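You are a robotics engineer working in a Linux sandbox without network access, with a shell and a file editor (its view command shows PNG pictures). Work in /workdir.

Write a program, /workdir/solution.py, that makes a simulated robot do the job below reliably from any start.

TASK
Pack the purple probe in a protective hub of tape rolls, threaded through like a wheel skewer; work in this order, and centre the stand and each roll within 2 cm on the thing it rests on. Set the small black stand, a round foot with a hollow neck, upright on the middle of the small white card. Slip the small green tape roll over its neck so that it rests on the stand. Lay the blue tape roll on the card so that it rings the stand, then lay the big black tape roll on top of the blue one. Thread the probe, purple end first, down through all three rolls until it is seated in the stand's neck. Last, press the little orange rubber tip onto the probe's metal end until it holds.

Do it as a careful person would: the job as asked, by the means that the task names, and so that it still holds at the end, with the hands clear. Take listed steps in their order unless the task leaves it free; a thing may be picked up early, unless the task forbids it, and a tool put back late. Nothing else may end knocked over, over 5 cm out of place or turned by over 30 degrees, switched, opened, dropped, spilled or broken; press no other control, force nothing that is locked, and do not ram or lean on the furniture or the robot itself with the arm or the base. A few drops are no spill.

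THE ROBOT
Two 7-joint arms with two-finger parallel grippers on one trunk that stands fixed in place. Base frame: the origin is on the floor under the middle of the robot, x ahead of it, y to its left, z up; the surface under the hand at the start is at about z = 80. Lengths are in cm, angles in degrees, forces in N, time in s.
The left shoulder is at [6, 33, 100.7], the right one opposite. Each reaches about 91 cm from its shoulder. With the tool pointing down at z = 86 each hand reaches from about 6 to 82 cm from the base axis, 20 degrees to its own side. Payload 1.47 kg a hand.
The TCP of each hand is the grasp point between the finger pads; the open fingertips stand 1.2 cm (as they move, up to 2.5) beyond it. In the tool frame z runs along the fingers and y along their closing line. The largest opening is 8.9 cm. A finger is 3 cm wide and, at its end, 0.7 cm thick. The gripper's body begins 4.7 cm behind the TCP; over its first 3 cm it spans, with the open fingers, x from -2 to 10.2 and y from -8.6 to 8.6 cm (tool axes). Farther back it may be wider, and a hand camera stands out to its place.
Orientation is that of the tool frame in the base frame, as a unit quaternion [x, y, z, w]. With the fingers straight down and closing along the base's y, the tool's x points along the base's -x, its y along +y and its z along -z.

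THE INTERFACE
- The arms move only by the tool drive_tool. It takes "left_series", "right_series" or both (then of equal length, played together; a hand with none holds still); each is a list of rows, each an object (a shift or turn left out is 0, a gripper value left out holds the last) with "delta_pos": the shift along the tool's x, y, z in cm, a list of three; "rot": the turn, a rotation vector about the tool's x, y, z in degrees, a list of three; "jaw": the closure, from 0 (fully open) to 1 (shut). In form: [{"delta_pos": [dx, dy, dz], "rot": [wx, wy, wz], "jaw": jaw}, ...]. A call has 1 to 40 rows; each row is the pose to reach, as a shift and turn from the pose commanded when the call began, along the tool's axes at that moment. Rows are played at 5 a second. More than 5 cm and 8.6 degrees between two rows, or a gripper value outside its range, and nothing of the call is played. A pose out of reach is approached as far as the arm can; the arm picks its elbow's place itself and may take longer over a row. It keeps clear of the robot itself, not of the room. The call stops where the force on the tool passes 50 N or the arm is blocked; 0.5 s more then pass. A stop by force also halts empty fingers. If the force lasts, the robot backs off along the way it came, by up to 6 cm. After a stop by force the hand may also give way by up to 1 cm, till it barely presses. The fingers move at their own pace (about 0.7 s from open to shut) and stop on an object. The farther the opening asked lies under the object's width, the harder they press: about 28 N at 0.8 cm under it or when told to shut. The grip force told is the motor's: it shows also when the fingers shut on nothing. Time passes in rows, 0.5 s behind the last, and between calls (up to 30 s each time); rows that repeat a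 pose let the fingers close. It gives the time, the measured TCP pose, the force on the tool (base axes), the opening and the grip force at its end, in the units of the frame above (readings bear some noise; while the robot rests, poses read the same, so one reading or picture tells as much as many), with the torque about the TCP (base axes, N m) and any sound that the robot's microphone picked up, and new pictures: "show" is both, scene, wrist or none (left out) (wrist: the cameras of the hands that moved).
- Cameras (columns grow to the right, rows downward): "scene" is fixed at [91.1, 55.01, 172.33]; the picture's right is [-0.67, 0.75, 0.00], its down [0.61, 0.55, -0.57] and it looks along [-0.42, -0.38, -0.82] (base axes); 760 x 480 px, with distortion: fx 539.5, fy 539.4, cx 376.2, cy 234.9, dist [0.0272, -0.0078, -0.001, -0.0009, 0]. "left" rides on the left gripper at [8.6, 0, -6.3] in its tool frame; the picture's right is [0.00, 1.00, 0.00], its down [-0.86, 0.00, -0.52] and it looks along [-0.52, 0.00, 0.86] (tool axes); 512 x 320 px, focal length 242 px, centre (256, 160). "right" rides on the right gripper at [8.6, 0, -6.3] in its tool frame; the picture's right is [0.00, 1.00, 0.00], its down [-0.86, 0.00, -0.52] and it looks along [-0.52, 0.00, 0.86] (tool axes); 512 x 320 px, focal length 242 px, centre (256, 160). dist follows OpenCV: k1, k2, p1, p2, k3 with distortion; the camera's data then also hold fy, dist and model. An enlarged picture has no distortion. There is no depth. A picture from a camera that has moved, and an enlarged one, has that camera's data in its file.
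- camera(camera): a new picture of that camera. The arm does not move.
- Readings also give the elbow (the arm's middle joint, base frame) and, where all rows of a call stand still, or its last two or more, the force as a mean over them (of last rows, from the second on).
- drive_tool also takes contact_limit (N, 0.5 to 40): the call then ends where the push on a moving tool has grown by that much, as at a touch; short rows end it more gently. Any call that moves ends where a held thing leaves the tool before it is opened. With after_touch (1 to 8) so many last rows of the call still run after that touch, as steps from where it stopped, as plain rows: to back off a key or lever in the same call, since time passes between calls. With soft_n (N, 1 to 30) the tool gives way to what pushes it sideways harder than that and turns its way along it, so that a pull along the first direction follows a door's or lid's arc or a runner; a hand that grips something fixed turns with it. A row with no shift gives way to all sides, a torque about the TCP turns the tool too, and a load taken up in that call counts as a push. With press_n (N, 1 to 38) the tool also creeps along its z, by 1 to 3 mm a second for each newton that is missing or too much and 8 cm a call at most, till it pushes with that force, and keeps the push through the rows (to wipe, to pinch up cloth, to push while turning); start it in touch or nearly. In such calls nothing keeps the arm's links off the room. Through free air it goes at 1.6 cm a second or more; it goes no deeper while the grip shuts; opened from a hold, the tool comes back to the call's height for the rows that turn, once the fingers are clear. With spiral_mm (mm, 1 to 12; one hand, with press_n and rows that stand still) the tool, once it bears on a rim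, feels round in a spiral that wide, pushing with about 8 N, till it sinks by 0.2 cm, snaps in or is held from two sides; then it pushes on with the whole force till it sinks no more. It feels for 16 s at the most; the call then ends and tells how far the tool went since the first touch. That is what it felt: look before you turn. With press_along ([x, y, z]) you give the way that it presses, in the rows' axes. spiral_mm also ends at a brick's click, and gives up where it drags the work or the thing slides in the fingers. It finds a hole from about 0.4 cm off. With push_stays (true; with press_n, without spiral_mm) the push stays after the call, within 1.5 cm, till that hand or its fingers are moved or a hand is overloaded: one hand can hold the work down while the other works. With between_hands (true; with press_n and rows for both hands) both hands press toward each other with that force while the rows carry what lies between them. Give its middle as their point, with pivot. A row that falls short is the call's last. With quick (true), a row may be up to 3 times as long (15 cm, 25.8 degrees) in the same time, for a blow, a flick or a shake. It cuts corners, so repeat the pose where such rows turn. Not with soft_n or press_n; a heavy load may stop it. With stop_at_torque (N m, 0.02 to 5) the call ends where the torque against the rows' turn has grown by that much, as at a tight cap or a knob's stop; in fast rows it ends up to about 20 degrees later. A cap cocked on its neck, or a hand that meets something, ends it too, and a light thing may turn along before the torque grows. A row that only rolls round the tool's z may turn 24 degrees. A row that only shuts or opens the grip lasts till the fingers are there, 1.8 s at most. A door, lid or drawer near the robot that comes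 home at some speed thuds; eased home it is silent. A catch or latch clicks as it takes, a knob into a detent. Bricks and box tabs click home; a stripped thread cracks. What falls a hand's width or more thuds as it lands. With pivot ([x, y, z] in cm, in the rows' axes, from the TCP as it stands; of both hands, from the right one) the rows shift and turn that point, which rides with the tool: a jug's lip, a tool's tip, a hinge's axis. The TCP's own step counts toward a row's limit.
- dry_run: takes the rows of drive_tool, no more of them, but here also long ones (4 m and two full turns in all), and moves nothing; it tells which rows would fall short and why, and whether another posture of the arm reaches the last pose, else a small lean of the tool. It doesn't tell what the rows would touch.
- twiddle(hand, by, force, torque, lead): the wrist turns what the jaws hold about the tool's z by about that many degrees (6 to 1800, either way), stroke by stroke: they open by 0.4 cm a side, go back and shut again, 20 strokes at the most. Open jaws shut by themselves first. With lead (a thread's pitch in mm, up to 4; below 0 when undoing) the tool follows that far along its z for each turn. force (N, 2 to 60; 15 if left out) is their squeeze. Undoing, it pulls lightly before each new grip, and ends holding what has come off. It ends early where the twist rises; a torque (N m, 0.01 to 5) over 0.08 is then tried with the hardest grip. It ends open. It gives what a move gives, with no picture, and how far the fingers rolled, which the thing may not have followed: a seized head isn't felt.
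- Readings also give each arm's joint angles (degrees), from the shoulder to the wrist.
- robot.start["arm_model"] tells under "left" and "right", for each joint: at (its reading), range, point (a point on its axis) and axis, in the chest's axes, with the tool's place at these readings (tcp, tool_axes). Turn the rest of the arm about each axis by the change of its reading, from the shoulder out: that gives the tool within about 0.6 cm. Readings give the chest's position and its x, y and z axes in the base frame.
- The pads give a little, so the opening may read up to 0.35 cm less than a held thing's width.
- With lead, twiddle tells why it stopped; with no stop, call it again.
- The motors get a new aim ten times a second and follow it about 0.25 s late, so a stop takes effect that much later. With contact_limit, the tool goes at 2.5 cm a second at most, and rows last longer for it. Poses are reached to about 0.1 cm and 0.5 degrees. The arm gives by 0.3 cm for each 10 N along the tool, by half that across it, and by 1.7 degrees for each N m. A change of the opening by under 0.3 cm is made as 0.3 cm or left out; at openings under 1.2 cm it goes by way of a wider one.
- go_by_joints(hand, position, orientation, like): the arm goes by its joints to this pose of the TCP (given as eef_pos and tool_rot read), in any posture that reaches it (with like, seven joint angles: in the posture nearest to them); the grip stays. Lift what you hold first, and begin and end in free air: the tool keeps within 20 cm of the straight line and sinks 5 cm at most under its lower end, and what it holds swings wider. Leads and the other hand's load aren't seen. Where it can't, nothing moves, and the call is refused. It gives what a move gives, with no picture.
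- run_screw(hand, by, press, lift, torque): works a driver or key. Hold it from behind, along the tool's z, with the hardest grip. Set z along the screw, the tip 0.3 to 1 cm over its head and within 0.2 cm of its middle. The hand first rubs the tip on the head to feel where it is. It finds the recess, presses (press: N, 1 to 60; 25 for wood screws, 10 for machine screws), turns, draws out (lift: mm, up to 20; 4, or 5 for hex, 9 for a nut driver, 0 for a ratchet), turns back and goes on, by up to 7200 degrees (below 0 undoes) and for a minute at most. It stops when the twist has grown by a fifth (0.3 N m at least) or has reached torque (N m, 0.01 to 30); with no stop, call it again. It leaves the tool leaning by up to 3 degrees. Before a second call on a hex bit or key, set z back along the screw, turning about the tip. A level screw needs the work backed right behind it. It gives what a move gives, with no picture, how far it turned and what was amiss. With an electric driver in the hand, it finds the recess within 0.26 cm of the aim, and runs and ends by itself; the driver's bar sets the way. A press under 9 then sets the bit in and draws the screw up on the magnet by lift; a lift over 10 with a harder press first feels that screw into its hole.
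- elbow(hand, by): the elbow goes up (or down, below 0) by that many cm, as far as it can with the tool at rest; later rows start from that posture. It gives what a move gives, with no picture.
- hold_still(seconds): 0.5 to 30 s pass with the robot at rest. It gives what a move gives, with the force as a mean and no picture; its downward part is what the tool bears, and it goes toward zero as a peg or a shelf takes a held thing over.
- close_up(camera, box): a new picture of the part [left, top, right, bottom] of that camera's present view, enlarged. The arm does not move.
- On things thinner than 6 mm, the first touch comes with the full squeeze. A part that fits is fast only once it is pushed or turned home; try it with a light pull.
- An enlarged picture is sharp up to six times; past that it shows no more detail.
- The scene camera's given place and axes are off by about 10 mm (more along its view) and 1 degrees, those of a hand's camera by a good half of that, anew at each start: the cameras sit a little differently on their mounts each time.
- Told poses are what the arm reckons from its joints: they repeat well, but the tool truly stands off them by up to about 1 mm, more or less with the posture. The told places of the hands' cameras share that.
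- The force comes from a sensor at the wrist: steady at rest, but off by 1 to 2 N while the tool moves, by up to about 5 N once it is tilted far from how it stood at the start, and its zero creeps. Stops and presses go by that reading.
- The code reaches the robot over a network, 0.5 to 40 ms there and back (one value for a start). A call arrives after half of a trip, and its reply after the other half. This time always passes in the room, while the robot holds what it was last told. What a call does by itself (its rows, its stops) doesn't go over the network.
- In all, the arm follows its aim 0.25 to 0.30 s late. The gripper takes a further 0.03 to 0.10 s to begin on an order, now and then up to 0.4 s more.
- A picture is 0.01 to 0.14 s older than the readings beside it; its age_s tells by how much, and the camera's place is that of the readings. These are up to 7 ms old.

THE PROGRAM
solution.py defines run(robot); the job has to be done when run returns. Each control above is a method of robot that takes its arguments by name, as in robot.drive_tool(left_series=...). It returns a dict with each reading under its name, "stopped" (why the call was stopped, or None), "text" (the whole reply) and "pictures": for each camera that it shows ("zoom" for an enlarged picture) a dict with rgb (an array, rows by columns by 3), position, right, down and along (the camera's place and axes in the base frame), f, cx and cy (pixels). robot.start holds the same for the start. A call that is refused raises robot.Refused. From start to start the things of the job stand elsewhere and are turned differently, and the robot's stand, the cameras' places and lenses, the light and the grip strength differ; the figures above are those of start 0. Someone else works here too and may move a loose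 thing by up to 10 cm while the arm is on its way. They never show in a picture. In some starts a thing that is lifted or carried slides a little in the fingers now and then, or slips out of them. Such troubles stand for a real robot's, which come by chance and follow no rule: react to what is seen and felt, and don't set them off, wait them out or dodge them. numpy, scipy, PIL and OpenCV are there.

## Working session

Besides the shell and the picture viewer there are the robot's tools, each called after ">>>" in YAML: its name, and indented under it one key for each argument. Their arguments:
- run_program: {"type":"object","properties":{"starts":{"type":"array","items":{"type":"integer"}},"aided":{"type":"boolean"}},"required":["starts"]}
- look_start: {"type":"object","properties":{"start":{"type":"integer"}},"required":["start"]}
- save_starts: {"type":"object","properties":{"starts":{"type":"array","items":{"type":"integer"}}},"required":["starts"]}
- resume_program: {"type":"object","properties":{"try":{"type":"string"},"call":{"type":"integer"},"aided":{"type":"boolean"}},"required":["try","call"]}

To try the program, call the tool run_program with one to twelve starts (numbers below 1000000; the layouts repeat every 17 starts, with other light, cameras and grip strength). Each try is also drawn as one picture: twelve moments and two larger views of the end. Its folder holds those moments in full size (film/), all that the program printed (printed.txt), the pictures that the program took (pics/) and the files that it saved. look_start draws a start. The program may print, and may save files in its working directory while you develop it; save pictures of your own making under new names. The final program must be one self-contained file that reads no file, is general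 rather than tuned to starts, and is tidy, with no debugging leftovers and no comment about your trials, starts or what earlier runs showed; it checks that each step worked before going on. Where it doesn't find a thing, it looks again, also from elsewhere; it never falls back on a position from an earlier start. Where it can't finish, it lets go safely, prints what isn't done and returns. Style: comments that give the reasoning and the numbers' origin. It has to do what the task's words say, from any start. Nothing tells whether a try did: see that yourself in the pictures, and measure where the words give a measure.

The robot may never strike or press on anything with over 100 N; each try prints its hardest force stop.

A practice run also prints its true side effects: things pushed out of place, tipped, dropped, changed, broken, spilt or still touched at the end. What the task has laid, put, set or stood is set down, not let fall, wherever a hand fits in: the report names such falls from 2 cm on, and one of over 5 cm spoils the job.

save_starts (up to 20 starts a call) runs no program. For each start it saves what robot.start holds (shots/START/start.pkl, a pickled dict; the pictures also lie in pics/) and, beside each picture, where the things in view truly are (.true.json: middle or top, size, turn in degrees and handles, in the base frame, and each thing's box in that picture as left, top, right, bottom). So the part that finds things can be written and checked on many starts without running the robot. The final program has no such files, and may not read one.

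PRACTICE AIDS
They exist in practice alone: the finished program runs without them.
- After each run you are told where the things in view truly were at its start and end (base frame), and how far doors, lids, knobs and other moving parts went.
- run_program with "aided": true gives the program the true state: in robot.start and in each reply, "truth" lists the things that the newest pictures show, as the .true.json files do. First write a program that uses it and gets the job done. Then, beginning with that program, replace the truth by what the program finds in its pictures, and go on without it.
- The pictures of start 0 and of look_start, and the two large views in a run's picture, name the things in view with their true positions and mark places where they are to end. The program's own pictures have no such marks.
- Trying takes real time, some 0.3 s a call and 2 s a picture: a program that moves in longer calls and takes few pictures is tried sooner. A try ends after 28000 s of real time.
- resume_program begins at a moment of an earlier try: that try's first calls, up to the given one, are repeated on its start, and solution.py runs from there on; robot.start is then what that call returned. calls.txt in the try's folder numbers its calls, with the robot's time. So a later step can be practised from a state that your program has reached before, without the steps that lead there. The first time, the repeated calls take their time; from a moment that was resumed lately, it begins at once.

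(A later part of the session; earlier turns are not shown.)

>>> run_program:
  starts: [115,117,13,15,109,114]

```text
start 115: the program ran to its end; ended at 333 s after 176 calls; force stops 0; side effects: none; picture: runs/033_start115/film.png
truly, at the start (base frame, cm): probe stand middle [71.5, -0.3, 82.7], turned 135.0 degrees; test log card middle [53.0, -4.8, 80.0], turned 51.0 degrees; insulating tape middle [57.2, 11.3, 80.9], turned -84.0 degrees; masking tape middle [57.5, 42.7, 81.2], turned 77.0 degrees; duct tape middle [56.7, -39.1, 82.4], turned -18.0 degrees; touch probe middle [45.6, -20.0, 80.8], turned -90.0 degrees; probe stand well top [71.5, -0.3, 80.8], turned 135.0 degrees; rubber tip middle [63.0, -12.0, 81.1], turned -90.0 degrees; meter switch middle [71.3, -26.7, 85.7], turned to 60.0 degrees (shut 0.0, open 60.0); log button middle [68.7, -33.5, 85.2], slid to -0.0 (shut 0.0, open 0.4); plus jog button middle [69.2, 27.3, 85.6], slid to -0.0 (shut 0.0, open 0.4)
truly, at the end (base frame, cm): probe stand middle [53.1, -4.8, 82.8], turned 134.0 degrees; test log card middle [53.0, -4.8, 80.0], turned 51.0 degrees; insulating tape middle [53.3, -4.8, 82.3], turned -85.0 degrees; masking tape middle [52.9, -4.8, 81.3], turned 79.0 degrees; duct tape middle [53.4, -4.5, 85.0], turned -19.0 degrees; touch probe middle [53.1, -4.8, 87.3], turned -43.0 degrees; probe stand well top [53.1, -4.8, 80.9], turned 134.0 degrees
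truly, parts that move: meter switch turns from 0 (shut) to 60 (open) degrees: 60 at the start, 60 to 60 on the way, 60 at the end; log button slides from 0 (shut) to 4 (open) mm: -0 at the start, -0 to -0 on the way, -0 at the end; plus jog button slides from 0 (shut) to 4 (open) mm: -0 at the start, -0 to -0 on the way, -0 at the end; turntable turns from 0 (shut) to 90 (open) degrees: 90 at the start, 90 to 90 on the way, 90 at the end; force plate slides from 0 (shut) to 0 (open) mm: -0 at the start, -0 to -0 on the way, -0 at the end; tare button slides from 0 (shut) to 4 (open) mm: -0 at the start, -0 to -0 on the way, -0 at the end; stop knob slides from 0 (shut) to 8 (open) mm: 0 at the start, 0 to 0 on the way, 0 at the end; clear button slides from 0 (shut) to 4 (open) mm: -0 at the start, -0 to -0 on the way, -0 at the end
set the stand on the card: done
slip the green roll over its neck: done
lay the blue roll round the stand: done
lay the black roll on the blue one: done
seat the probe in the neck: done
press the rubber tip onto the probe: done
All steps are done.

start 117: the program ran to its end; ended at 542 s after 309 calls; force stops 0; side effects: none; picture: runs/033_start117/film.png
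truly, at the start (base frame, cm): probe stand middle [76.4, 7.5, 82.7], turned 11.0 degrees; test log card middle [50.7, 18.1, 80.0], turned 47.0 degrees; insulating tape middle [48.9, 3.0, 80.9], turned 66.0 degrees; masking tape middle [58.4, 36.5, 81.2], turned -29.0 degrees; duct tape middle [59.9, -44.7, 82.4], turned -157.0 degrees; touch probe middle [50.6, -15.0, 80.8], turned -90.0 degrees; probe stand well top [76.4, 7.5, 80.8], turned 11.0 degrees; plus jog button middle [74.2, 32.3, 85.6], slid to -0.0 (shut 0.0, open 0.4); rubber tip middle [68.0, -7.0, 81.1], turned -90.0 degrees; minus jog button middle [74.2, 36.3, 85.6], slid to -0.0 (shut 0.0, open 0.4); stop knob middle [79.3, 29.9, 87.9], slid to 0.0 (shut 0.0, open 0.8); sweep button middle [74.2, 40.7, 85.6], slid to -0.0 (shut 0.0, open 0.4)
truly, at the end (base frame, cm): probe stand middle [50.9, 18.2, 82.8], turned 27.0 degrees; test log card middle [50.7, 18.1, 80.0], turned 47.0 degrees; insulating tape middle [50.8, 18.2, 82.3], turned 83.0 degrees; masking tape middle [50.8, 18.4, 81.3], turned -29.0 degrees; duct tape middle [50.9, 18.5, 85.0], turned -151.0 degrees; touch probe middle [50.9, 18.3, 87.3], turned -30.0 degrees; probe stand well top [50.9, 18.2, 80.9], turned 27.0 degrees
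truly, parts that move: plus jog button slides from 0 (shut) to 4 (open) mm: -0 at the start, -0 to -0 on the way, -0 at the end; minus jog button slides from 0 (shut) to 4 (open) mm: -0 at the start, -0 to -0 on the way, -0 at the end; stop knob slides from 0 (shut) to 8 (open) mm: 0 at the start, 0 to 0 on the way, 0 at the end; sweep button slides from 0 (shut) to 4 (open) mm: -0 at the start, -0 to -0 on the way, -0 at the end; home button slides from 0 (shut) to 4 (open) mm: -0 at the start, -0 to -0 on the way, -0 at the end; angle dial turns from -120 (shut) to 120 (open) degrees: 120 at the start, 120 to 120 on the way, 120 at the end; speed dial turns from -40 (shut) to 40 (open) degrees: 40 at the start, 40 to 40 on the way, 40 at the end; go button slides from 0 (shut) to 4 (open) mm: -0 at the start, -0 to -0 on the way, -0 at the end
set the stand on the card: done
slip the green roll over its neck: done
lay the blue roll round the stand: done
lay the black roll on the blue one: done
seat the probe in the neck: done
the rubber tip does not go onto the probe; trying again
the rubber tip slipped out of the fingers; trying again
the left arm finds no way; trying again
the left arm finds no way; trying again
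the left arm finds no way; trying again
the left arm finds no way; trying again
the left arm finds no way; trying again
the left arm finds no way; trying again
the left arm finds no way; trying again
the left arm finds no way; trying again
the left arm finds no way; trying again
the left arm finds no way; trying again
the left arm finds no way; trying again
the left arm finds no way; trying again
the left arm finds no way; trying again
the left arm finds no way; trying again
the left arm finds no way; trying again
the left arm finds no way; trying again
the left arm finds no way; trying again
Stopped: too many attempts came to nothing.
Not done: press the rubber tip onto the probe.

start 13: the program ran to its end; ended at 428 s after 222 calls; force stops 0; side effects: none; picture: runs/033_start13/film.png
truly, at the start (base frame, cm): probe stand middle [71.5, -0.3, 82.7], turned 135.0 degrees; test log card middle [53.0, -4.8, 80.0], turned 51.0 degrees; insulating tape middle [57.2, 11.3, 80.9], turned -84.0 degrees; masking tape middle [57.5, 42.7, 81.2], turned 77.0 degrees; duct tape middle [56.7, -39.1, 82.4], turned -18.0 degrees; touch probe middle [45.6, -20.0, 80.8], turned -90.0 degrees; probe stand well top [71.5, -0.3, 80.8], turned 135.0 degrees; rubber tip middle [63.0, -12.0, 81.1], turned -90.0 degrees; plus jog button middle [69.2, 27.3, 85.6], slid to -0.0 (shut 0.0, open 0.4); minus jog button middle [69.2, 31.3, 85.6], slid to -0.0 (shut 0.0, open 0.4); meter switch middle [71.3, -26.7, 85.7], turned to 60.0 degrees (shut 0.0, open 60.0); stop knob middle [74.3, 24.9, 87.9], slid to 0.0 (shut 0.0, open 0.8); log button middle [68.7, -33.5, 85.2], slid to -0.0 (shut 0.0, open 0.4); sweep button middle [69.2, 35.7, 85.6], slid to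 -0.0 (shut 0.0, open 0.4); tare button middle [72.5, -31.3, 85.2], slid to -0.0 (shut 0.0, open 0.4); home button middle [69.2, 39.7, 85.6], slid to -0.0 (shut 0.0, open 0.4)
truly, at the end (base frame, cm): probe stand middle [53.3, -4.7, 82.8], turned 130.0 degrees; test log card middle [53.0, -4.8, 80.0], turned 51.0 degrees; insulating tape middle [53.4, -4.8, 82.3], turned -88.0 degrees; masking tape middle [53.0, -4.7, 81.3], turned 79.0 degrees; duct tape middle [53.5, -4.5, 85.0], turned -32.0 degrees; touch probe middle [53.3, -4.6, 87.3], turned 71.0 degrees; probe stand well top [53.3, -4.7, 80.9], turned 130.0 degrees
truly, parts that move: plus jog button slides from 0 (shut) to 4 (open) mm: -0 at the start, -0 to -0 on the way, -0 at the end; minus jog button slides from 0 (shut) to 4 (open) mm: -0 at the start, -0 to -0 on the way, -0 at the end; meter switch turns from 0 (shut) to 60 (open) degrees: 60 at the start, 60 to 60 on the way, 60 at the end; stop knob slides from 0 (shut) to 8 (open) mm: 0 at the start, 0 to 0 on the way, 0 at the end; log button slides from 0 (shut) to 4 (open) mm: -0 at the start, -0 to -0 on the way, -0 at the end; sweep button slides from 0 (shut) to 4 (open) mm: -0 at the start, -0 to -0 on the way, -0 at the end; tare button slides from 0 (shut) to 4 (open) mm: -0 at the start, -0 to -0 on the way, -0 at the end; home button slides from 0 (shut) to 4 (open) mm: -0 at the start, -0 to -0 on the way, -0 at the end
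set the stand on the card: done
slip the green roll over its neck: done
lay the blue roll round the stand: done
lay the black roll on the blue one: done
the probe slipped out of the fingers; trying again
seat the probe in the neck: done
press the rubber tip onto the probe: done
All steps are done.

start 15: the program ran to its end; ended at 331 s after 168 calls; force stops 0; side effects: none; picture: runs/033_start15/film.png
truly, at the start (base frame, cm): probe stand middle [76.4, 7.5, 82.7], turned 11.0 degrees; test log card middle [50.7, 18.1, 80.0], turned 47.0 degrees; insulating tape middle [48.9, 3.0, 80.9], turned 66.0 degrees; masking tape middle [58.4, 36.5, 81.2], turned -29.0 degrees; duct tape middle [59.9, -44.7, 82.4], turned -157.0 degrees; touch probe middle [50.6, -15.0, 80.8], turned -90.0 degrees; probe stand well top [76.4, 7.5, 80.8], turned 11.0 degrees; rubber tip middle [68.0, -7.0, 81.1], turned -90.0 degrees; plus jog button middle [74.2, 32.3, 85.6], slid to -0.0 (shut 0.0, open 0.4); minus jog button middle [74.2, 36.3, 85.6], slid to -0.0 (shut 0.0, open 0.4); stop knob middle [79.3, 29.9, 87.9], slid to 0.0 (shut 0.0, open 0.8); sweep button middle [74.2, 40.7, 85.6], slid to -0.0 (shut 0.0, open 0.4)
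truly, at the end (base frame, cm): probe stand middle [50.7, 18.1, 82.8], turned 43.0 degrees; test log card middle [50.7, 18.1, 80.0], turned 47.0 degrees; insulating tape middle [50.8, 18.0, 82.3], turned 67.0 degrees; masking tape middle [50.5, 18.2, 81.3], turned -30.0 degrees; duct tape middle [50.8, 18.3, 85.0], turned -156.0 degrees; touch probe middle [50.7, 18.0, 87.3], turned -28.0 degrees; probe stand well top [50.7, 18.1, 80.9], turned 43.0 degrees; rubber tip middle [50.7, 18.0, 93.8], turned -39.0 degrees
truly, parts that move: plus jog button slides from 0 (shut) to 4 (open) mm: -0 at the start, -0 to -0 on the way, -0 at the end; minus jog button slides from 0 (shut) to 4 (open) mm: -0 at the start, -0 to -0 on the way, -0 at the end; stop knob slides from 0 (shut) to 8 (open) mm: 0 at the start, 0 to 0 on the way, 0 at the end; sweep button slides from 0 (shut) to 4 (open) mm: -0 at the start, -0 to -0 on the way, -0 at the end; angle dial turns from -120 (shut) to 120 (open) degrees: 120 at the start, 120 to 120 on the way, 120 at the end; speed dial turns from -40 (shut) to 40 (open) degrees: 40 at the start, 40 to 40 on the way, 40 at the end; go button slides from 0 (shut) to 4 (open) mm: -0 at the start, -0 to -0 on the way, -0 at the end; turntable turns from 0 (shut) to 90 (open) degrees: 90 at the start, 90 to 90 on the way, 90 at the end
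set the stand on the card: done
slip the green roll over its neck: done
lay the blue roll round the stand: done
lay the black roll on the blue one: done
seat the probe in the neck: done
press the rubber tip onto the probe: done
All steps are done.

start 109: the program ran to its end; ended at 341 s after 179 calls; force stops 0; side effects: none; picture: runs/033_start109/film.png
truly, at the start (base frame, cm): probe stand middle [62.0, 6.7, 82.7], turned 70.0 degrees; test log card middle [41.4, -2.7, 80.0], turned -73.0 degrees; insulating tape middle [46.2, 16.0, 80.9], turned -137.0 degrees; masking tape middle [44.0, 35.7, 81.2], turned 147.0 degrees; duct tape middle [50.1, -46.1, 82.4], turned -144.0 degrees; touch probe middle [40.6, -20.0, 80.8], turned -90.0 degrees; probe stand well top [62.0, 6.7, 80.8], turned 70.0 degrees; plus jog button middle [64.2, 27.3, 85.6], slid to -0.0 (shut 0.0, open 0.4); minus jog button middle [64.2, 31.3, 85.6], slid to -0.0 (shut 0.0, open 0.4); stop knob middle [69.3, 24.9, 87.9], slid to 0.0 (shut 0.0, open 0.8); sweep button middle [64.2, 35.7, 85.6], slid to -0.0 (shut 0.0, open 0.4); rubber tip middle [58.0, -12.0, 81.1], turned -90.0 degrees; home button middle [64.2, 39.7, 85.6], slid to -0.0 (shut 0.0, open 0.4); angle dial middle [73.1, 30.7, 86.1], turned to 120.0 degrees (shut -120.0, open 120.0); go button middle [64.2, 43.7, 85.6], slid to -0.0 (shut 0.0, open 0.4); meter switch middle [66.3, -26.7, 85.7], turned to 60.0 degrees (shut 0.0, open 60.0)
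truly, at the end (base frame, cm): probe stand middle [41.5, -2.8, 82.8], turned 74.0 degrees; test log card middle [41.4, -2.7, 80.0], turned -73.0 degrees; insulating tape middle [41.8, -2.9, 82.3], turned -135.0 degrees; masking tape middle [41.2, -2.6, 81.3], turned 140.0 degrees; duct tape middle [41.6, -2.8, 85.0], turned -152.0 degrees; touch probe middle [41.6, -2.8, 87.3], turned -61.0 degrees; go button middle [64.2, 43.7, 85.6], slid to -0.0 (shut 0.0, open 0.4); home button middle [64.2, 39.7, 85.6], slid to -0.0 (shut 0.0, open 0.4); sweep button middle [64.2, 35.7, 85.6], slid to -0.0 (shut 0.0, open 0.4); 20 g test weight middle [64.0, -51.3, 81.9], turned -90.0 degrees; 50 g test weight middle [64.0, -54.1, 82.2], turned -90.0 degrees; log button middle [63.7, -33.5, 85.2], slid to -0.0 (shut 0.0, open 0.4); unit dial middle [66.3, -40.3, 85.7], turned to -40.0 degrees (shut -40.0, open 40.0); 100 g test weight middle [64.0, -57.5, 82.6], turned -90.0 degrees; minus jog button middle [64.2, 31.3, 85.6], slid to -0.0 (shut 0.0, open 0.4); 200 g test weight middle [64.0, -61.5, 83.1], turned -90.0 degrees
truly, parts that move: plus jog button slides from 0 (shut) to 4 (open) mm: -0 at the start, -0 to -0 on the way, -0 at the end; minus jog button slides from 0 (shut) to 4 (open) mm: -0 at the start, -0 to -0 on the way, -0 at the end; stop knob slides from 0 (shut) to 8 (open) mm: 0 at the start, 0 to 0 on the way, 0 at the end; sweep button slides from 0 (shut) to 4 (open) mm: -0 at the start, -0 to -0 on the way, -0 at the end; home button slides from 0 (shut) to 4 (open) mm: -0 at the start, -0 to -0 on the way, -0 at the end; angle dial turns from -120 (shut) to 120 (open) degrees: 120 at the start, 120 to 120 on the way, 120 at the end; go button slides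 from 0 (shut) to 4 (open) mm: -0 at the start, -0 to -0 on the way, -0 at the end; meter switch turns from 0 (shut) to 60 (open) degrees: 60 at the start, 60 to 60 on the way, 60 at the end
set the stand on the card: done
slip the green roll over its neck: done
lay the blue roll round the stand: done
lay the black roll on the blue one: done
seat the probe in the neck: done
press the rubber tip onto the probe: done
All steps are done.

start 114: the program ran to its end; ended at 400 s after 204 calls; force stops 0; side effects: none; picture: runs/033_start114/film.png
truly, at the start (base frame, cm): probe stand middle [67.3, 3.0, 82.7], turned -66.0 degrees; test log card middle [49.8, 12.8, 80.0], turned -133.0 degrees; insulating tape middle [65.0, 15.6, 80.9], turned -104.0 degrees; masking tape middle [53.7, 50.0, 81.2], turned 68.0 degrees; duct tape middle [54.4, -41.6, 82.4], turned -105.0 degrees; touch probe middle [50.6, -15.0, 80.8], turned -90.0 degrees; probe stand well top [67.3, 3.0, 80.8], turned -66.0 degrees; rubber tip middle [68.0, -7.0, 81.1], turned -90.0 degrees; plus jog button middle [74.2, 32.3, 85.6], slid to -0.0 (shut 0.0, open 0.4); minus jog button middle [74.2, 36.3, 85.6], slid to -0.0 (shut 0.0, open 0.4); sweep button middle [74.2, 40.7, 85.6], slid to -0.0 (shut 0.0, open 0.4)
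truly, at the end (base frame, cm): probe stand middle [49.7, 12.7, 82.8], turned -60.0 degrees; test log card middle [49.8, 12.8, 80.0], turned -133.0 degrees; insulating tape middle [49.7, 13.1, 82.3], turned -115.0 degrees; masking tape middle [49.8, 12.5, 81.3], turned 68.0 degrees; duct tape middle [49.8, 12.7, 85.0], turned -103.0 degrees; touch probe middle [49.9, 12.6, 87.3], turned -61.0 degrees; probe stand well top [49.7, 12.7, 80.9], turned -60.0 degrees; rubber tip middle [49.9, 12.6, 93.8], turned -39.0 degrees
truly, parts that move: plus jog button slides from 0 (shut) to 4 (open) mm: -0 at the start, -0 to -0 on the way, -0 at the end; minus jog button slides from 0 (shut) to 4 (open) mm: -0 at the start, -0 to -0 on the way, -0 at the end; sweep button slides from 0 (shut) to 4 (open) mm: -0 at the start, -0 to -0 on the way, -0 at the end; stop knob slides from 0 (shut) to 8 (open) mm: 0 at the start, 0 to 0 on the way, 0 at the end; home button slides from 0 (shut) to 4 (open) mm: -0 at the start, -0 to -0 on the way, -0 at the end; angle dial turns from -120 (shut) to 120 (open) degrees: 120 at the start, 120 to 120 on the way, 120 at the end; speed dial turns from -40 (shut) to 40 (open) degrees: 40 at the start, 40 to 40 on the way, 40 at the end; go button slides from 0 (shut) to 4 (open) mm: -0 at the start, -0 to -0 on the way, -0 at the end
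set the stand on the card: done
the green roll slipped out of the fingers; trying again
slip the green roll over its neck: done
lay the blue roll round the stand: done
lay the black roll on the blue one: done
seat the probe in the neck: done
the rubber tip slipped out of the fingers; trying again
press the rubber tip onto the probe: done
All steps are done.
```

```bash
cd /workdir/runs/033_start117; grep -n "press_on" log.txt | head; awk '/> press_on/{f=1} f' log.txt | cut -c1-230 | head -190
```

```text
252: 310.2 c150 > press_on right 
323: 379.4 c208 < press_on RAISED Setback('the rubber tip does not go onto the probe')
364: 444.3 c239 > press_on left 
369: 447.6 c241 < press_on RAISED Setback('the rubber tip slipped out of the fingers')
404: 490.4 c268 > press_on left 
410: 494.3 c269 < press_on RAISED Setback('the left arm finds no way')
 310.2 c150 > press_on right 
 310.2 c150 > plan_yaw right 
 310.2 c150    -> 345
 314.6 c151     mv r 18  [50.65 18.38 98.89] w 1.56 F [0.4 0.  0.1] J [ 33  46  42  56 -43  84 -98] 
 314.6 c152   fit v55 look_in_hand rubber tip q 0.92 [50.68 18.23 97.08] tilt 0.7 moved [-0.19 -0.09  0.02] 
 314.6 c153   fit v56 sight_probe probe q 0.90 [50.65 18.23 87.33] tilt 0.0 moved [-0.17 -0.    0.  ] 
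 314.6 c153   fit v56 sight_probe probe q 0.91 [50.65 18.23 87.33] tilt 0.0 moved [-0.17 -0.    0.  ] 
 316.5 c154     mv r 4  [50.66 18.38 97.16] w 1.56 F [ 0.5 -0.2  0. ] J [ 32  46  41  59 -44  82 -96] 
 319.5 c155     mv r 26 contact=11 [50.63 18.49 96.61] w 1.56 F [ 0.4 -0.3  1.1] J [ 31  46  41  61 -44  80 -96] stopped in row 12 (right hand): TOUCH; the commanded
 319.5 c156   fit v57 look_in_hand rubber tip q 0.98 [50.63 18.37 94.85] tilt 0.7 moved [-0.04  0.02  0.05] 
 320.8 c157     mv r 3  [50.68 18.4  97.1 ] w 1.56 F [0.5 0.  0.1] J [ 32  47  41  59 -43  82 -96] 
 320.8 c158   fit v58 sight_probe probe q 0.91 [50.68 18.24 87.33] tilt 0.0 moved [0.03 0.02 0.  ] 
 320.8 c158   fit v58 sight_probe probe q 0.91 [50.68 18.24 87.33] tilt 0.0 moved [0.03 0.02 0.  ] 
 322.4 c159     mv r 3  [50.68 18.4  97.1 ] w 1.56 F [ 0.4 -0.1  0.1] J [ 32  47  41  59 -43  82 -96] 
 325.3 c160     mv r 26 contact=11 [50.66 18.47 96.6 ] w 1.56 F [ 0.4 -0.2  1.2] J [ 32  46  41  61 -44  80 -96] stopped in row 12 (right hand): TOUCH; the commanded
 325.3 c161   fit v59 look_in_hand rubber tip q 0.99 [50.68 18.37 94.87] tilt 1.7 moved [-0.03  0.04  0.06] 
 326.6 c162     mv r 3  [50.71 18.45 97.  ] w 1.56 F [ 0.3 -0.2  0. ] J [ 32  46  41  59 -43  81 -96] 
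 326.6 c163   fit v60 sight_probe probe q 0.89 [50.65 18.22 87.33] tilt 0.0 moved [-0.03 -0.02  0.  ] 
 326.6 c163   fit v60 sight_probe probe q 0.89 [50.65 18.22 87.33] tilt 0.0 moved [-0.03 -0.02  0.  ] 
 328.2 c164     mv r 3  [50.52 18.35 97.14] w 1.56 F [0.4 0.  0.1] J [ 32  46  41  60 -43  81 -96] 
 329.4 c165     mv r 3  [50.53 18.35 97.13] w 1.56 F [0.3 0.  0.1] J [ 32  46  41  60 -43  81 -96] 
 332.4 c166     mv r 26 contact=11 [50.62 18.38 96.63] w 1.56 F [ 0.  -0.2  1.7] J [ 32  46  40  61 -43  80 -96] stopped in row 12 (right hand): TOUCH; the commanded
 332.4 c167   fit v61 look_in_hand rubber tip q 0.96 [50.64 18.27 94.83] tilt 2.4 moved [-0.09  0.02 -0.01] 
 333.7 c168     mv r 3  [50.47 18.38 97.01] w 1.56 F [0.3 0.  0.1] J [ 32  46  41  60 -43  81 -96] 
 333.7 c169   fit v62 sight_probe probe q 0.87 [50.69 18.24 87.33] tilt 0.1 moved [0.04 0.02 0.  ] 
 333.7 c169   fit v62 sight_probe probe q 0.87 [50.69 18.24 87.33] tilt 0.1 moved [0.04 0.02 0.  ] 
 335.2 c170     mv r 3  [50.74 18.41 97.14] w 1.56 F [0.3 0.  0.1] J [ 32  46  40  59 -43  81 -96] 
 336.4 c171     mv r 3  [50.74 18.41 97.15] w 1.56 F [ 0.2 -0.1  0. ] J [ 32  46  40  59 -43  81 -96] 
 337.6 c172     mv r 3  [50.64 18.4  97.16] w 1.56 F [ 0.3 -0.1  0.2] J [ 32  46  40  60 -43  81 -96] 
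 340.6 c173     mv r 26 contact=11 [50.62 18.47 96.63] w 1.56 F [ 0.3 -0.2  1.4] J [ 32  46  40  61 -43  80 -96] stopped in row 12 (right hand): TOUCH; the commanded
 340.6 c174   fit v63 look_in_hand rubber tip q 0.97 [50.6  18.36 94.84] tilt 2.8 moved [-0.07  0.    0.03] 
 341.8 c175     mv r 3  [50.65 18.41 97.01] w 1.56 F [ 0.4 -0.1 -0.2] J [ 32  46  40  59 -43  82 -97] 
 341.8 c176   fit v64 sight_probe probe q 0.89 [50.67 18.24 87.33] tilt 0.0 moved [-0.02  0.01  0.  ] 
 341.8 c176   fit v64 sight_probe probe q 0.89 [50.67 18.24 87.33] tilt 0.0 moved [-0.02  0.01  0.  ] 
 343.4 c177     mv r 3  [50.85 18.43 97.21] w 1.56 F [0.5 0.1 0. ] J [ 33  47  40  58 -43  82 -97] 
 346.4 c178     mv r 26 contact=11 [50.88 18.48 96.6 ] w 1.56 F [0.4 0.  1.1] J [ 32  46  40  60 -43  80 -96] stopped in row 12 (right hand): TOUCH; the commanded
 346.4 c179   fit v65 look_in_hand rubber tip q 0.98 [50.89 18.38 94.85] tilt 3.1 moved [-0.03  0.02  0.07] 
 347.7 c180     mv r 3  [50.85 18.43 97.13] w 1.56 F [0.4 0.  0. ] J [ 33  47  40  58 -43  82 -97] 
 347.7 c181   fit v66 sight_probe probe q 0.89 [50.7  18.25 87.33] tilt 0.0 moved [0.03 0.01 0.  ] 
 347.7 c181   fit v66 sight_probe probe q 0.89 [50.7  18.25 87.33] tilt 0.0 moved [0.03 0.01 0.  ] 
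 349.3 c182     mv r 3  [50.75 18.52 97.01] w 1.56 F [0.3 0.  0. ] J [ 33  47  40  58 -43  82 -97] 
 352.2 c183     mv r 26 contact=11 [50.87 18.57 96.61] w 1.56 F [ 0.1 -0.1  1. ] J [ 32  46  40  60 -43  80 -96] stopped in row 12 (right hand): TOUCH; the commanded
 352.2 c184   fit v67 look_in_hand rubber tip q 0.99 [50.85 18.49 94.87] tilt 3.4 moved [-0.11  0.05  0.05] 
 353.5 c185     mv r 3  [50.77 18.54 97.05] w 1.56 F [ 0.5 -0.2  0. ] J [ 33  46  40  59 -42  81 -97] 
 353.5 c186   fit v68 sight_probe probe q 0.89 [50.68 18.23 87.33] tilt 0.0 moved [-0.02 -0.02  0.  ] 
 353.5 c186   fit v68 sight_probe probe q 0.89 [50.68 18.23 87.33] tilt 0.0 moved [-0.02 -0.02  0.  ] 
 355.1 c187     mv r 3  [50.64 18.5  97.13] w 1.56 F [0.4 0.  0.1] J [ 33  46  40  59 -42  81 -96] 
 358.1 c188     mv r 26 contact=11 [50.62 18.56 96.61] w 1.56 F [0.2 0.  0.6] J [ 32  46  40  60 -42  80 -96] stopped in row 12 (right hand): TOUCH; the commanded
 358.1 c189   fit v69 look_in_hand rubber tip q 0.96 [50.57 18.44 94.86] tilt 4.3 moved [-0.13 -0.    0.05] 
 359.4 c190     mv r 3  [50.66 18.54 97.07] w 1.56 F [ 0.3 -0.1 -0.2] J [ 33  46  39  59 -42  81 -97] 
 359.4 c191   fit v70 sight_probe probe q 0.89 [50.7  18.26 87.33] tilt 0.0 moved [0.02 0.02 0.  ] 
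 359.4 c191   fit v70 sight_probe probe q 0.89 [50.7  18.26 87.33] tilt 0.0 moved [0.02 0.02 0.  ] 
 360.9 c192     mv r 3  [50.6  18.42 97.1 ] w 1.56 F [ 0.4  0.  -0.1] J [ 33  46  39  60 -42  81 -97] 
 363.9 c193     mv r 26 contact=11 [50.73 18.46 96.61] w 1.56 F [0.6 0.  1.4] J [ 32  46  39  61 -42  79 -96] stopped in row 12 (right hand): TOUCH; the commanded
 363.9 c194   fit v71 look_in_hand rubber tip q 1.00 [50.71 18.4  94.84] tilt 4.3 moved [-0.06  0.08  0.03] 
 365.2 c195     mv r 3  [50.61 18.42 97.03] w 1.56 F [ 0.3  0.  -0.1] J [ 33  46  39  59 -42  81 -97] 
 365.2 c196   fit v72 sight_probe probe q 0.89 [50.7  18.26 87.33] tilt 0.1 moved [-0.    0.01  0.  ] 
 365.2 c196   fit v72 sight_probe probe q 0.89 [50.7  18.26 87.33] tilt 0.1 moved [-0.    0.01  0.  ] 
 366.8 c197     mv r 3  [50.74 18.35 97.15] w 1.56 F [0.4 0.1 0.1] J [ 33  46  39  59 -42  81 -97] 
 368.0 c198     mv r 3  [50.73 18.35 97.14] w 1.56 F [0.6 0.  0.1] J [ 33  46  39  59 -42  81 -97] 
 371.0 c199     mv r 26 contact=11 [50.74 18.34 96.63] w 1.56 F [ 0.5 -0.3  1. ] J [ 32  45  39  62 -42  79 -96] stopped in row 12 (right hand): TOUCH; the commanded
 371.0 c200   fit v73 look_in_hand rubber tip q 0.97 [50.74 18.25 94.86] tilt 4.8 moved [-0.04 -0.01  0.03] 
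 372.3 c201     mv r 3  [50.7  18.23 97.06] w 1.56 F [0.3 0.1 0. ] J [ 32  46  39  60 -42  81 -97] 
 373.4 c202     mv r 3  [50.48 18.36 98.82] w 1.56 F [ 0.3 -0.1 -0.1] J [ 30  40  40  68 -43  74 -94] 
 373.4 c203   fit v74 look_in_hand rubber tip q 0.97 [50.54 18.35 97.09] tilt 0.5 moved [-0.17  0.05  0.09] 
 373.4 c204   fit v75 sight_probe probe q 0.89 [50.68 18.26 87.33] tilt 0.1 moved [-0.02  0.01  0.  ] 
 373.4 c204   fit v75 sight_probe probe q 0.89 [50.68 18.26 87.33] tilt 0.1 moved [-0.02  0.01  0.  ] 
 375.4 c205     mv r 4  [50.72 18.21 97.03] w 1.56 F [ 0.7 -0.1 -0.1] J [ 29  40  39  70 -44  72 -94] 
 378.1 c206     mv r 26 contact=11 [50.66 18.16 96.63] w 1.56 F [0.5 0.  1.5] J [ 29  40  39  72 -44  70 -93] stopped in row 11 (right hand): TOUCH; the commanded
 378.1 c207   fit v76 look_in_hand rubber tip q 0.94 [50.65 18.16 94.92] tilt 1.4 moved [-0.07  0.    0.02] 
 379.4 c208     mv r 3  [50.63 18.16 97.02] w 1.56 F [ 0.3 -0.1 -0.1] J [ 29  40  39  70 -44  72 -94] 
 379.4 c208 < press_on RAISED Setback('the rubber tip does not go onto the probe')
 379.4 c208 > put_down right
 384.6 c209     mv r 20  [50.85 -3.09 86.47] w 1.56 F [0.7 0.  0.1] J [  6  18  34 118 -41  44 -82] 
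 388.6 c210     mv r 23 contact=3.0 [50.91 -3.06 82.96] w 1.56 F [0.9 0.  0.3] J [  8  22  32 118 -46  41 -78] stopped in row 17 (right hand): TOUCH; the commanded
 388.6 c210 > release right
 389.7 c211     mv r 2  [50.91 -3.06 82.96] w 3.12 F [ 0.6 -0.1  0.2] J [  8  22  32 118 -46  41 -78] 
 391.9 c212     mv r 8  [48.09 -1.92 91.44] w 3.12 F [0.6 0.  0.1] J [  6  10  38 119 -33  49 -86] 
 391.9 c212 > search rubber tip
 397.6 c213     mv r 25  [ 46.83  -3.18 108.12] w 3.12 F [ 0.9 -0.3 -0.2] J [ -9 -19  47 122  -6  47  42] 
 397.6 c214 > examine rubber tip 
 398.8 c215     mv r 3  [ 46.86  -3.26 106.12] w 3.12 F [ 0.6 -0.5 -0.1] J [-10 -18  48 124  -8  45  45] 
 401.3 c218     mv r 9  [ 37.62  -7.68 101.9 ] w 3.12 F [ 0.9 -1.  -0.1] J [ -3 -55  55 157   9  25  82] 
 403.8 c221     mv r 9  [ 54.38 -11.54 104.71] w 3.12 F [0.3 0.3 0. ] J [-12   0  34 108   5  60  54] 
 406.9 c224     mv r 12  [ 58.     1.55 105.04] w 3.12 F [0.5 0.3 0. ] J [ 12  36  38  59 -24  90  14] 
 409.7 c227     mv r 10  [ 40.84   4.67 102.85] w 3.12 F [ 0.8 -0.8  0.1] J [ 13  -7  46 122 -45  53  47] 
 409.7 c229   fit v87 examine rubber tip q 0.99 [51.16 -3.2  81.06] tilt 0.6 moved [-0.  0.  0.] 
 409.7 c229   fit v87 examine rubber tip q 0.99 [51.16 -3.2  81.06] tilt 0.6 moved [-0.  0. -0.] 
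 409.7 c229   fit v87 examine rubber tip q 0.99 [51.16 -3.2  81.06] tilt 0.6 moved [-0. -0. -0.] 
 409.7 c229   fit v87 examine rubber tip q 0.99 [51.16 -3.2  81.06] tilt 0.6 moved [-0. -0. -0.] 
 409.7 c229       agree 1.00
 409.7 c229       agree 1.00
 409.7 c229       agree 1.00
 409.7 c229       agree 1.00
 409.7 c229    -> True
 409.7 c229 > pick rubber tip 
 409.7 c229 > plan_grasp rubber tip 
 409.7 c229    grasp left [51.16 -3.2  82.83] -247.5 [0. 0. 0.] 1.45 3.5 cpu 3.4
 424.1 c230     mv r 4  [ 40.85   4.72 106.05] w 3.12 F [ 0.8 -0.7 -0.1] J [ 14  -9  45 119 -42  56  42] 
 427.6 c231     mv r 0  [ 29.95 -48.04 108.02] w 3.12 F [0.3 0.5 0.1] J [ -30  -38   -1  132   -1   87 -101] 
 433.5 c232     mv l 26  [51.18 -3.16 91.3 ] w 3.19 F [0.  0.4 0.2] J [  1  32  47  94 -25  66 -13] 
 434.5 c233     mv l 2  [51.18 -3.17 91.3 ] w 3.52 F [0.  0.3 0.5] J [  1  32  47  94 -25  66 -13] 
 434.5 c234   fit v88 confirm rubber tip q 1.00 [51.37 -3.12 81.11] tilt 0.0 moved [ 0.21  0.08 -0.  ] 
 434.5 c234   fit v88 confirm rubber tip q 1.00 [51.33 -3.   80.85] tilt 1.4 moved [ 0.16  0.2  -0.27] 
 437.9 c235     mv l 6 contact=5 [51.33 -3.14 85.48] w 3.52 F [0.1 0.1 0.2] J [  3  36  44  98 -28  58 -11] 
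 437.9 c236   fit v89 confirm rubber tip q 1.00 [51.33 -3.12 81.11] tilt 0.0 moved [-0.04  0.   -0.  ] 
 437.9 c236   fit v89 confirm rubber tip q 1.00 [51.3  -3.05 81.01] tilt 1.9 moved [-0.07  0.08 -0.1 ] 
 437.9 c236 > grab left rubber tip  
 441.3 c237     mv l 13 contact=5 [51.35 -3.14 82.85] w 3.52 F [0.1 0.3 0.2] J [  4  38  42  99 -30  56 -10] 
 442.7 c238     mv l 2  [51.35 -3.14 82.84] w 1.51 F [0.1 0.4 0.2] J [  4  38  42  99 -30  56 -10] 
 444.3 c239     mv l 5  [51.33 -3.14 83.85] w 1.51 F [0.1 0.3 0. ] J [  3  37  43  98 -29  56 -11] 
 444.3 c239    -> True
 444.3 c239 > press_on left 
 444.3 c239 > plan_yaw left 
 444.3 c239    -> 105
 446.2 c240     mv l 16  [51.22  0.15 91.18] w 0.0 F [0.2 0.2 0.3] J [ -5  28  49 100 -23  63 -17] stopped in row 6 (left hand): the held thing left the tool; the commanded pose is now the measured o
 447.6 c241     mv l 2  [51.21  0.12 91.17] w 3.48 F [-0.1  0.1  0.1] J [ -5  28  49 100 -23  63 -17] 
 447.6 c241 < press_on RAISED Setback('the rubber tip slipped out of the fingers')
 447.6 c241 > search rubber tip
 450.8 c242     mv l 13  [ 47.1    0.15 108.16] w 3.48 F [-0.1  0.   0.4] J [-19 -16  59 116  -9  49  46] 
 450.8 c243 > examine rubber tip 
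 452.3 c244     mv l 4  [ 49.85   1.93 106.02] w 3.48 F [0.2 0.2 0.5] J [-22 -12  59 118 -12  44  46] 
 455.0 c247     mv l 10  [ 40.53   6.23 102.06] w 3.48 F [0.1 0.  0.5] J [-12 -51  60 152   9  22  81] 
 456.5 c250     mv l 4  [ 40.53   6.21 105.98] w 3.48 F [-0.1 -0.2  0.3] J [-10 -52  54 148   8  28  78] 
 458.8 c251     mv l 0  [ 43.5   -7.98 105.99] w 3.48 F [-0.1  0.2  0.5] J [ 65  11   2 101 -55  78  77] 
 460.1 c252     mv l 4  [ 43.45  -7.91 101.83] w 3.48 F [0.1 0.1 0.5] J [ 65  13   2 104 -56  75  82] 
 463.1 c255     mv l 11  [ 60.94  -2.89 104.81] w 3.48 F [0.  0.3 0.3] J [33 46  3 37 -4 96  4] 
 465.6 c258     mv l 9  [ 57.04  14.09 103.11] w 3.48 F [ 0.  -0.2  0.3] J [  7   0   2 117  47  53 -39] 
 465.6 c260   fit v100 examine rubber tip q 1.00 [53.84  1.88 80.9 ] tilt 87.4 moved [-0.   -0.   -0.01] 
 465.6 c260   fit v100 examine rubber tip q 1.00 [53.84  1.88 80.9 ] tilt 87.4 moved [ 0.01  0.   -0.  ] 
 465.6 c260   fit v100 examine rubber tip q 0.99 [53.84  1.88 80.9 ] tilt 87.3 moved [0.01 0.   0.  ] 
 465.6 c260   fit v100 examine rubber tip q 0.99 [53.84  1.88 80.9 ] tilt 87.3 moved [ 0.01  0.   -0.02] 
 465.6 c260       agree 1.00
 465.6 c260       agree 0.99
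 465.6 c260       agree 1.00
 465.6 c260       agree 1.00
 465.6 c260    -> True
 465.6 c260 > pick rubber tip 
 465.6 c260 > plan_grasp rubber tip 
 465.6 c260    grasp left [52.07  1.31 82.6 ] -162.370555784869 [-0. 65.  0.] 1.45 3.5 cpu 0.3
 480.2 c261     mv l 14  [44.81 -1.02 86.12] w 3.48 F [0.1 0.  0.5] J [ 43  53  34 105  84 -88 -31] 
 481.1 c262     mv l 2  [44.81 -1.02 86.13] w 3.48 F [0.1 0.1 0.4] J [ 43  53  34 105  84 -88 -31] 
 481.1 c263   fit v101 confirm rubber tip q 1.00 [53.86  1.9  80.83] tilt 90.0 moved [ 0.02  0.02 -0.  ] 
 481.1 c263   fit v101 confirm rubber tip q 1.00 [53.99  1.95 80.63] tilt 91.4 moved [ 0.15  0.07 -0.2 ] 
 484.9 c264     mv l 7 contact=5 [50.37  0.8  83.45] w 3.48 F [ 0.  -0.2  0.4] J [ 46  54  22 102  82 -78 -30] 
 484.9 c265   fit v102 confirm rubber tip q 1.00 [53.8   1.9  80.82] tilt 90.0 moved [-0.06  0.   -0.  ] 
 484.9 c265   fit v102 confirm rubber tip q 1.00 [53.84  1.92 80.74] tilt 90.6 moved [-0.02  0.02 -0.09] 
 484.9 c265 > grab left rubber tip  
 487.6 c266     mv l 10 contact=5 [52.04  1.32 82.59] w 3.48 F [ 0.  -0.2  0.5] J [ 44  55  21 100  81 -76 -31] 
 488.8 c267     mv l 2  [52.04  1.32 82.59] w 1.56 F [ 0.  -0.2  0.7] J [ 44  55  21 100  81 -76 -31] 
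 490.4 c268     mv l 5  [52.03  1.3  83.59] w 1.56 F [0.  0.  0.5] J [ 44  54  21 101  82 -76 -32] 
 490.4 c268    -> True
 490.4 c268 > press_on left 
 490.4 c268 > plan_yaw left 
 490.4 c268    -> 195
 494.3 c269     mv l 11  [ 51.98   1.38 106.07] w 1.56 F [-0.3  0.   0.5] J [ 40  31  28  92  96 -78 -64] 
 494.3 c269 REFUSED go_by_joints {'hand': '', 'position': [52.39, 18.73, 106.03], 'orientation': [0.97, 0.13, -0.22, 0.03], 'like': [11.09, 22.14, 0.0, 71.86, 11.32, 108.55, 27.49]} it found no way there; nothing moved
 494.3 c269 REFUSED go_by_joints {'hand': '', 'position': [52.39, 18.73, 106.03], 'orientation': [0.97, 0.13, -0.22, 0.03]} it found no way there; nothing moved
 494.3 c269 < press_on RAISED Setback('the left arm finds no way')
 494.3 c269 > put_down left
 494.3 c269 REFUSED go_by_joints {'hand': '', 'position': [52.59, -2.31, 106.03], 'orientation': [0.94, 0.25, -0.21, 0.06], 'like': [27.69, 37.09, 0.0, 50.8, 21.88, 105.08, 61.0]} it found no way there; nothing moved
 494.3 c269 REFUSED go_by_joints {'hand': '', 'position': [52.59, -2.31, 106.03], 'orientation': [0.94, 0.25, -0.21, 0.06]} it found no way there; nothing moved
 494.3 c269 < put_down RAISED Setback('the left arm finds no way')
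 494.3 c269 > put_down left
 494.3 c269 REFUSED go_by_joints {'hand': '', 'position': [52.59, -2.31, 106.03], 'orientation': [0.94, 0.25, -0.21, 0.06], 'like': [27.69, 37.09, 0.0, 50.8, 21.88, 105.08, 61.0]} it found no way there; nothing moved
 494.3 c269 REFUSED go_by_joints {'hand': '', 'position': [52.59, -2.31, 106.03], 'orientation': [0.94, 0.25, -0.21, 0.06]} it found no way there; nothing moved
 494.3 c269 < put_down RAISED Setback('the left arm finds no way')
 494.3 c269 > put_down left
 494.3 c269 REFUSED go_by_joints {'hand': '', 'position': [52.59, -2.31, 106.03], 'orientation': [0.94, 0.25, -0.21, 0.06], 'like': [27.69, 37.09, 0.0, 50.8, 21.88, 105.08, 61.0]} it found no way there; nothing moved
 494.3 c269 REFUSED go_by_joints {'hand': '', 'position': [52.59, -2.31, 106.03], 'orientation': [0.94, 0.25, -0.21, 0.06]} it found no way there; nothing moved
 494.3 c269 < put_down RAISED Setback('the left arm finds no way')
 494.3 c269 > put_down left
 494.3 c269 REFUSED go_by_joints {'hand': '', 'position': [52.59, -2.31, 106.03], 'orientation': [0.94, 0.25, -0.21, 0.06], 'like': [27.69, 37.09, 0.0, 50.8, 21.88, 105.08, 61.0]} it found no way there; nothing moved
 494.3 c269 REFUSED go_by_joints {'hand': '', 'position': [52.59, -2.31, 106.03], 'orientation': [0.94, 0.25, -0.21, 0.06]} it found no way there; nothing moved
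 494.3 c269 < put_down RAISED Setback('the left arm finds no way')
 494.3 c269 > put_down left
 494.3 c269 REFUSED go_by_joints {'hand': '', 'position': [52.59, -2.31, 106.03], 'orientation': [0.94, 0.25, -0.21, 0.06], 'like': [27.69, 37.09, 0.0, 50.8, 21.88, 105.08, 61.0]} it found no way there; nothing moved
 494.3 c269 REFUSED go_by_joints {'hand': '', 'position': [52.59, -2.31, 106.03], 'orientation': [0.94, 0.25, -0.21, 0.06]} it found no way there; nothing moved
 494.3 c269 < put_down RAISED Setback('the left arm finds no way')
 494.3 c269 > put_down left
 494.3 c269 REFUSED go_by_joints {'hand': '', 'position': [52.59, -2.31, 106.03], 'orientation': [0.94, 0.25, -0.21, 0.06], 'like': [27.69, 37.09, 0.0, 50.8, 21.88, 105.08, 61.0]} it found no way there; nothing moved
 494.3 c269 REFUSED go_by_joints {'hand': '', 'position': [52.59, -2.31, 106.03], 'orientation': [0.94, 0.25, -0.21, 0.06]} it found no way there; nothing moved
 494.3 c269 < put_down RAISED Setback('the left arm finds no way')
 494.3 c269 > put_down left
 494.3 c269 REFUSED go_by_joints {'hand': '', 'position': [52.59, -2.31, 106.03], 'orientation': [0.94, 0.25, -0.21, 0.06], 'like': [27.69, 37.09, 0.0, 50.8, 21.88, 105.08, 61.0]} it found no way there; nothing moved
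 494.3 c269 REFUSED go_by_joints {'hand': '', 'position': [52.59, -2.31, 106.03], 'orientation': [0.94, 0.25, -0.21, 0.06]} it found no way there; nothing moved
 494.3 c269 < put_down RAISED Setback('the left arm finds no way')
 494.3 c269 > put_down left
 494.3 c269 REFUSED go_by_joints {'hand': '', 'position': [52.59, -2.31, 106.03], 'orientation': [0.94, 0.25, -0.21, 0.06], 'like': [27.69, 37.09, 0.0, 50.8, 21.88, 105.08, 61.0]} it found no way there; nothing moved
 494.3 c269 REFUSED go_by_joints {'hand': '', 'position': [52.59, -2.31, 106.03], 'orientation': [0.94, 0.25, -0.21, 0.06]} it found no way there; nothing moved
```

```bash
cd /workdir/dev; cat t_goes.py; python3 t_goes.py ../runs/033_*; for d in ../runs/033_*; do echo $d $(grep -c contact=11 $d/log.txt); done
```

```text
from tools import *
import re,os
np.set_printoptions(suppress=True,precision=2,linewidth=200,floatmode='fixed',sign=' ')
tip,probe=BY['rubber tip'],BY['probe']
def vec(s): return np.array(s.split(),float)
for d in sys.argv[1:]:
    run=os.path.basename(d); L=open(d+'/log.txt').read().split('\n'); F=fits(run)
    best={}
    for f in F:
        if f['who'] in('look_in_hand','sight_probe') and (f['n'] not in best or f['q']>best[f['n']]['q']): best[f['n']]=f
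    prev=None; inh=None; pr=None; out=[]
    for i,l in enumerate(L):
        m=re.search(r'fit v(\d+) (look_in_hand rubber|sight_probe)',l)
        if m:
            n=int(m[1]); f=best[n]
            if m[2]=='sight_probe': pr=Pose(*f['pose'])
            else: v=load_view(run,n); inh=v.tool.inverse@Pose(*f['pose']); R=v.tool.R; arm=v.arm[0]
        m=re.search(r'mv (.) \d+ (contact=11)? *\[(.*?)\]',l)
        if m:
            p=vec(m[3])
            if m[2] and pr is not None and prev is not None:
                mouth=p+R@inh.p; miss=mouth-pr.along(12.8); lev=rot([0,0,yaw_and_lean(R)[0]])
                hit=miss[2]<-0.55
                print(run,arm,'lean %2.0f'%angle(R[:,2],-UP),'drift',((p-prev)@lev)[:2],'miss',(miss@lev),'HIT' if hit else '')
            prev=p
033_start109 r lean  0 drift [-0.16  0.04] miss [-0.16  0.01 -0.12] 
033_start109 r lean  0 drift [-0.13 -0.00] miss [ 0.02 -0.00 -1.04] HIT
033_start114 l lean 65 drift [-0.00  0.09] miss [ 0.00  0.14 -0.97] HIT
033_start115 r lean  0 drift [-0.11 -0.18] miss [-0.05 -0.19 -0.14] 
033_start115 r lean  0 drift [-0.07 -0.08] miss [ 0.07 -0.07 -0.19] 
033_start115 r lean  1 drift [-0.11 -0.06] miss [ 0.05 -0.05 -0.35] 
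033_start115 r lean  0 drift [-0.04 -0.03] miss [ 0.24  0.04 -1.17] HIT
033_start117 r lean 15 drift [-0.06  0.10] miss [-0.03  0.09 -0.02] 
033_start117 r lean 15 drift [-0.04  0.06] miss [-0.05  0.08  0.02] 
033_start117 r lean 15 drift [ 0.08  0.05] miss [-0.03  0.02  0.08] 
033_start117 r lean 15 drift [-0.04  0.06] miss [-0.10  0.05  0.02] 
033_start117 r lean 15 drift [ 0.02  0.06] miss [ 0.12  0.13  0.00] 
033_start117 r lean 15 drift [ 0.10  0.08] miss [ 0.08  0.21  0.05] 
033_start117 r lean 15 drift [-0.04  0.05] miss [-0.19  0.17  0.06] 
033_start117 r lean 15 drift [ 0.11  0.07] miss [-0.10  0.02  0.05] 
033_start117 r lean 15 drift [ 0.01 -0.01] miss [-0.04 -0.03  0.05] 
033_start117 r lean 19 drift [-0.05 -0.06] miss [ 0.06 -0.11  0.09] 
033_start13 r lean  0 drift [-0.09 -0.12] miss [-0.05 -0.09 -1.01] HIT
033_start15 r lean 15 drift [-0.08  0.10] miss [-0.04  0.06 -1.10] HIT
../runs/033_start109 2
../runs/033_start114 1
../runs/033_start115 4
../runs/033_start117 10
../runs/033_start13 1
../runs/033_start15 1
```

```bash
cd /workdir/dev; sed -n 80,140p hook.py; python3 show.py -c 3 033_start117:55,56,57,58,59,76; cat show.py
```

```text
_run=run
def run(robot):
    _pickle.dump(robot.start,open('start.pkl','wb'))
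    try: _run(_Robot(robot))
    finally: _pickle.dump(_S['fits'],open('fits.pkl','wb')); _log.close()
# show.py [-c cols] run:n[,n..] ...
from tools import *
a=sys.argv[1:]; cols=3
if a[0]=='-c': cols=int(a[1]); a=a[2:]
sheet([show(s.split(':')[0],int(n),None) for s in a for n in s.split(':')[1].split(',')],cols)
```

>>> run_program:
  starts: [117]
  aided: true

```text
start 117: the program ran to its end; ended at 411 s after 225 calls; force stops 0; side effects: none; picture: runs/034_start117/film.png
truly, at the start (base frame, cm): probe stand middle [76.4, 7.5, 82.7], turned 11.0 degrees; test log card middle [50.7, 18.1, 80.0], turned 47.0 degrees; insulating tape middle [48.9, 3.0, 80.9], turned 66.0 degrees; masking tape middle [58.4, 36.5, 81.2], turned -29.0 degrees; duct tape middle [59.9, -44.7, 82.4], turned -157.0 degrees; touch probe middle [50.6, -15.0, 80.8], turned -90.0 degrees; probe stand well top [76.4, 7.5, 80.8], turned 11.0 degrees; plus jog button middle [74.2, 32.3, 85.6], slid to -0.0 (shut 0.0, open 0.4); rubber tip middle [68.0, -7.0, 81.1], turned -90.0 degrees; minus jog button middle [74.2, 36.3, 85.6], slid to -0.0 (shut 0.0, open 0.4); stop knob middle [79.3, 29.9, 87.9], slid to 0.0 (shut 0.0, open 0.8); sweep button middle [74.2, 40.7, 85.6], slid to -0.0 (shut 0.0, open 0.4)
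truly, at the end (base frame, cm): probe stand middle [50.8, 18.0, 82.8], turned 23.0 degrees; test log card middle [50.8, 18.1, 80.0], turned 47.0 degrees; insulating tape middle [51.1, 17.8, 82.3], turned 62.0 degrees; masking tape middle [50.5, 18.2, 81.3], turned -30.0 degrees; duct tape middle [50.6, 18.2, 85.0], turned -152.0 degrees; touch probe middle [50.9, 18.1, 87.3], turned -24.0 degrees; rubber tip middle [50.9, 18.1, 93.8], turned -36.0 degrees
truly, parts that move: plus jog button slides from 0 (shut) to 4 (open) mm: -0 at the start, -0 to -0 on the way, -0 at the end; minus jog button slides from 0 (shut) to 4 (open) mm: -0 at the start, -0 to -0 on the way, -0 at the end; stop knob slides from 0 (shut) to 8 (open) mm: 0 at the start, 0 to 0 on the way, 0 at the end; sweep button slides from 0 (shut) to 4 (open) mm: -0 at the start, -0 to -0 on the way, -0 at the end; home button slides from 0 (shut) to 4 (open) mm: -0 at the start, -0 to -0 on the way, -0 at the end; angle dial turns from -120 (shut) to 120 (open) degrees: 120 at the start, 120 to 120 on the way, 120 at the end; speed dial turns from -40 (shut) to 40 (open) degrees: 40 at the start, 40 to 40 on the way, 40 at the end; go button slides from 0 (shut) to 4 (open) mm: -0 at the start, -0 to -0 on the way, -0 at the end
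the stand slipped out of the fingers; trying again
set the stand on the card: done
slip the green roll over its neck: done
lay the blue roll round the stand: done
lay the black roll on the blue one: done
seat the probe in the neck: done
press the rubber tip onto the probe: done
All steps are done.
```

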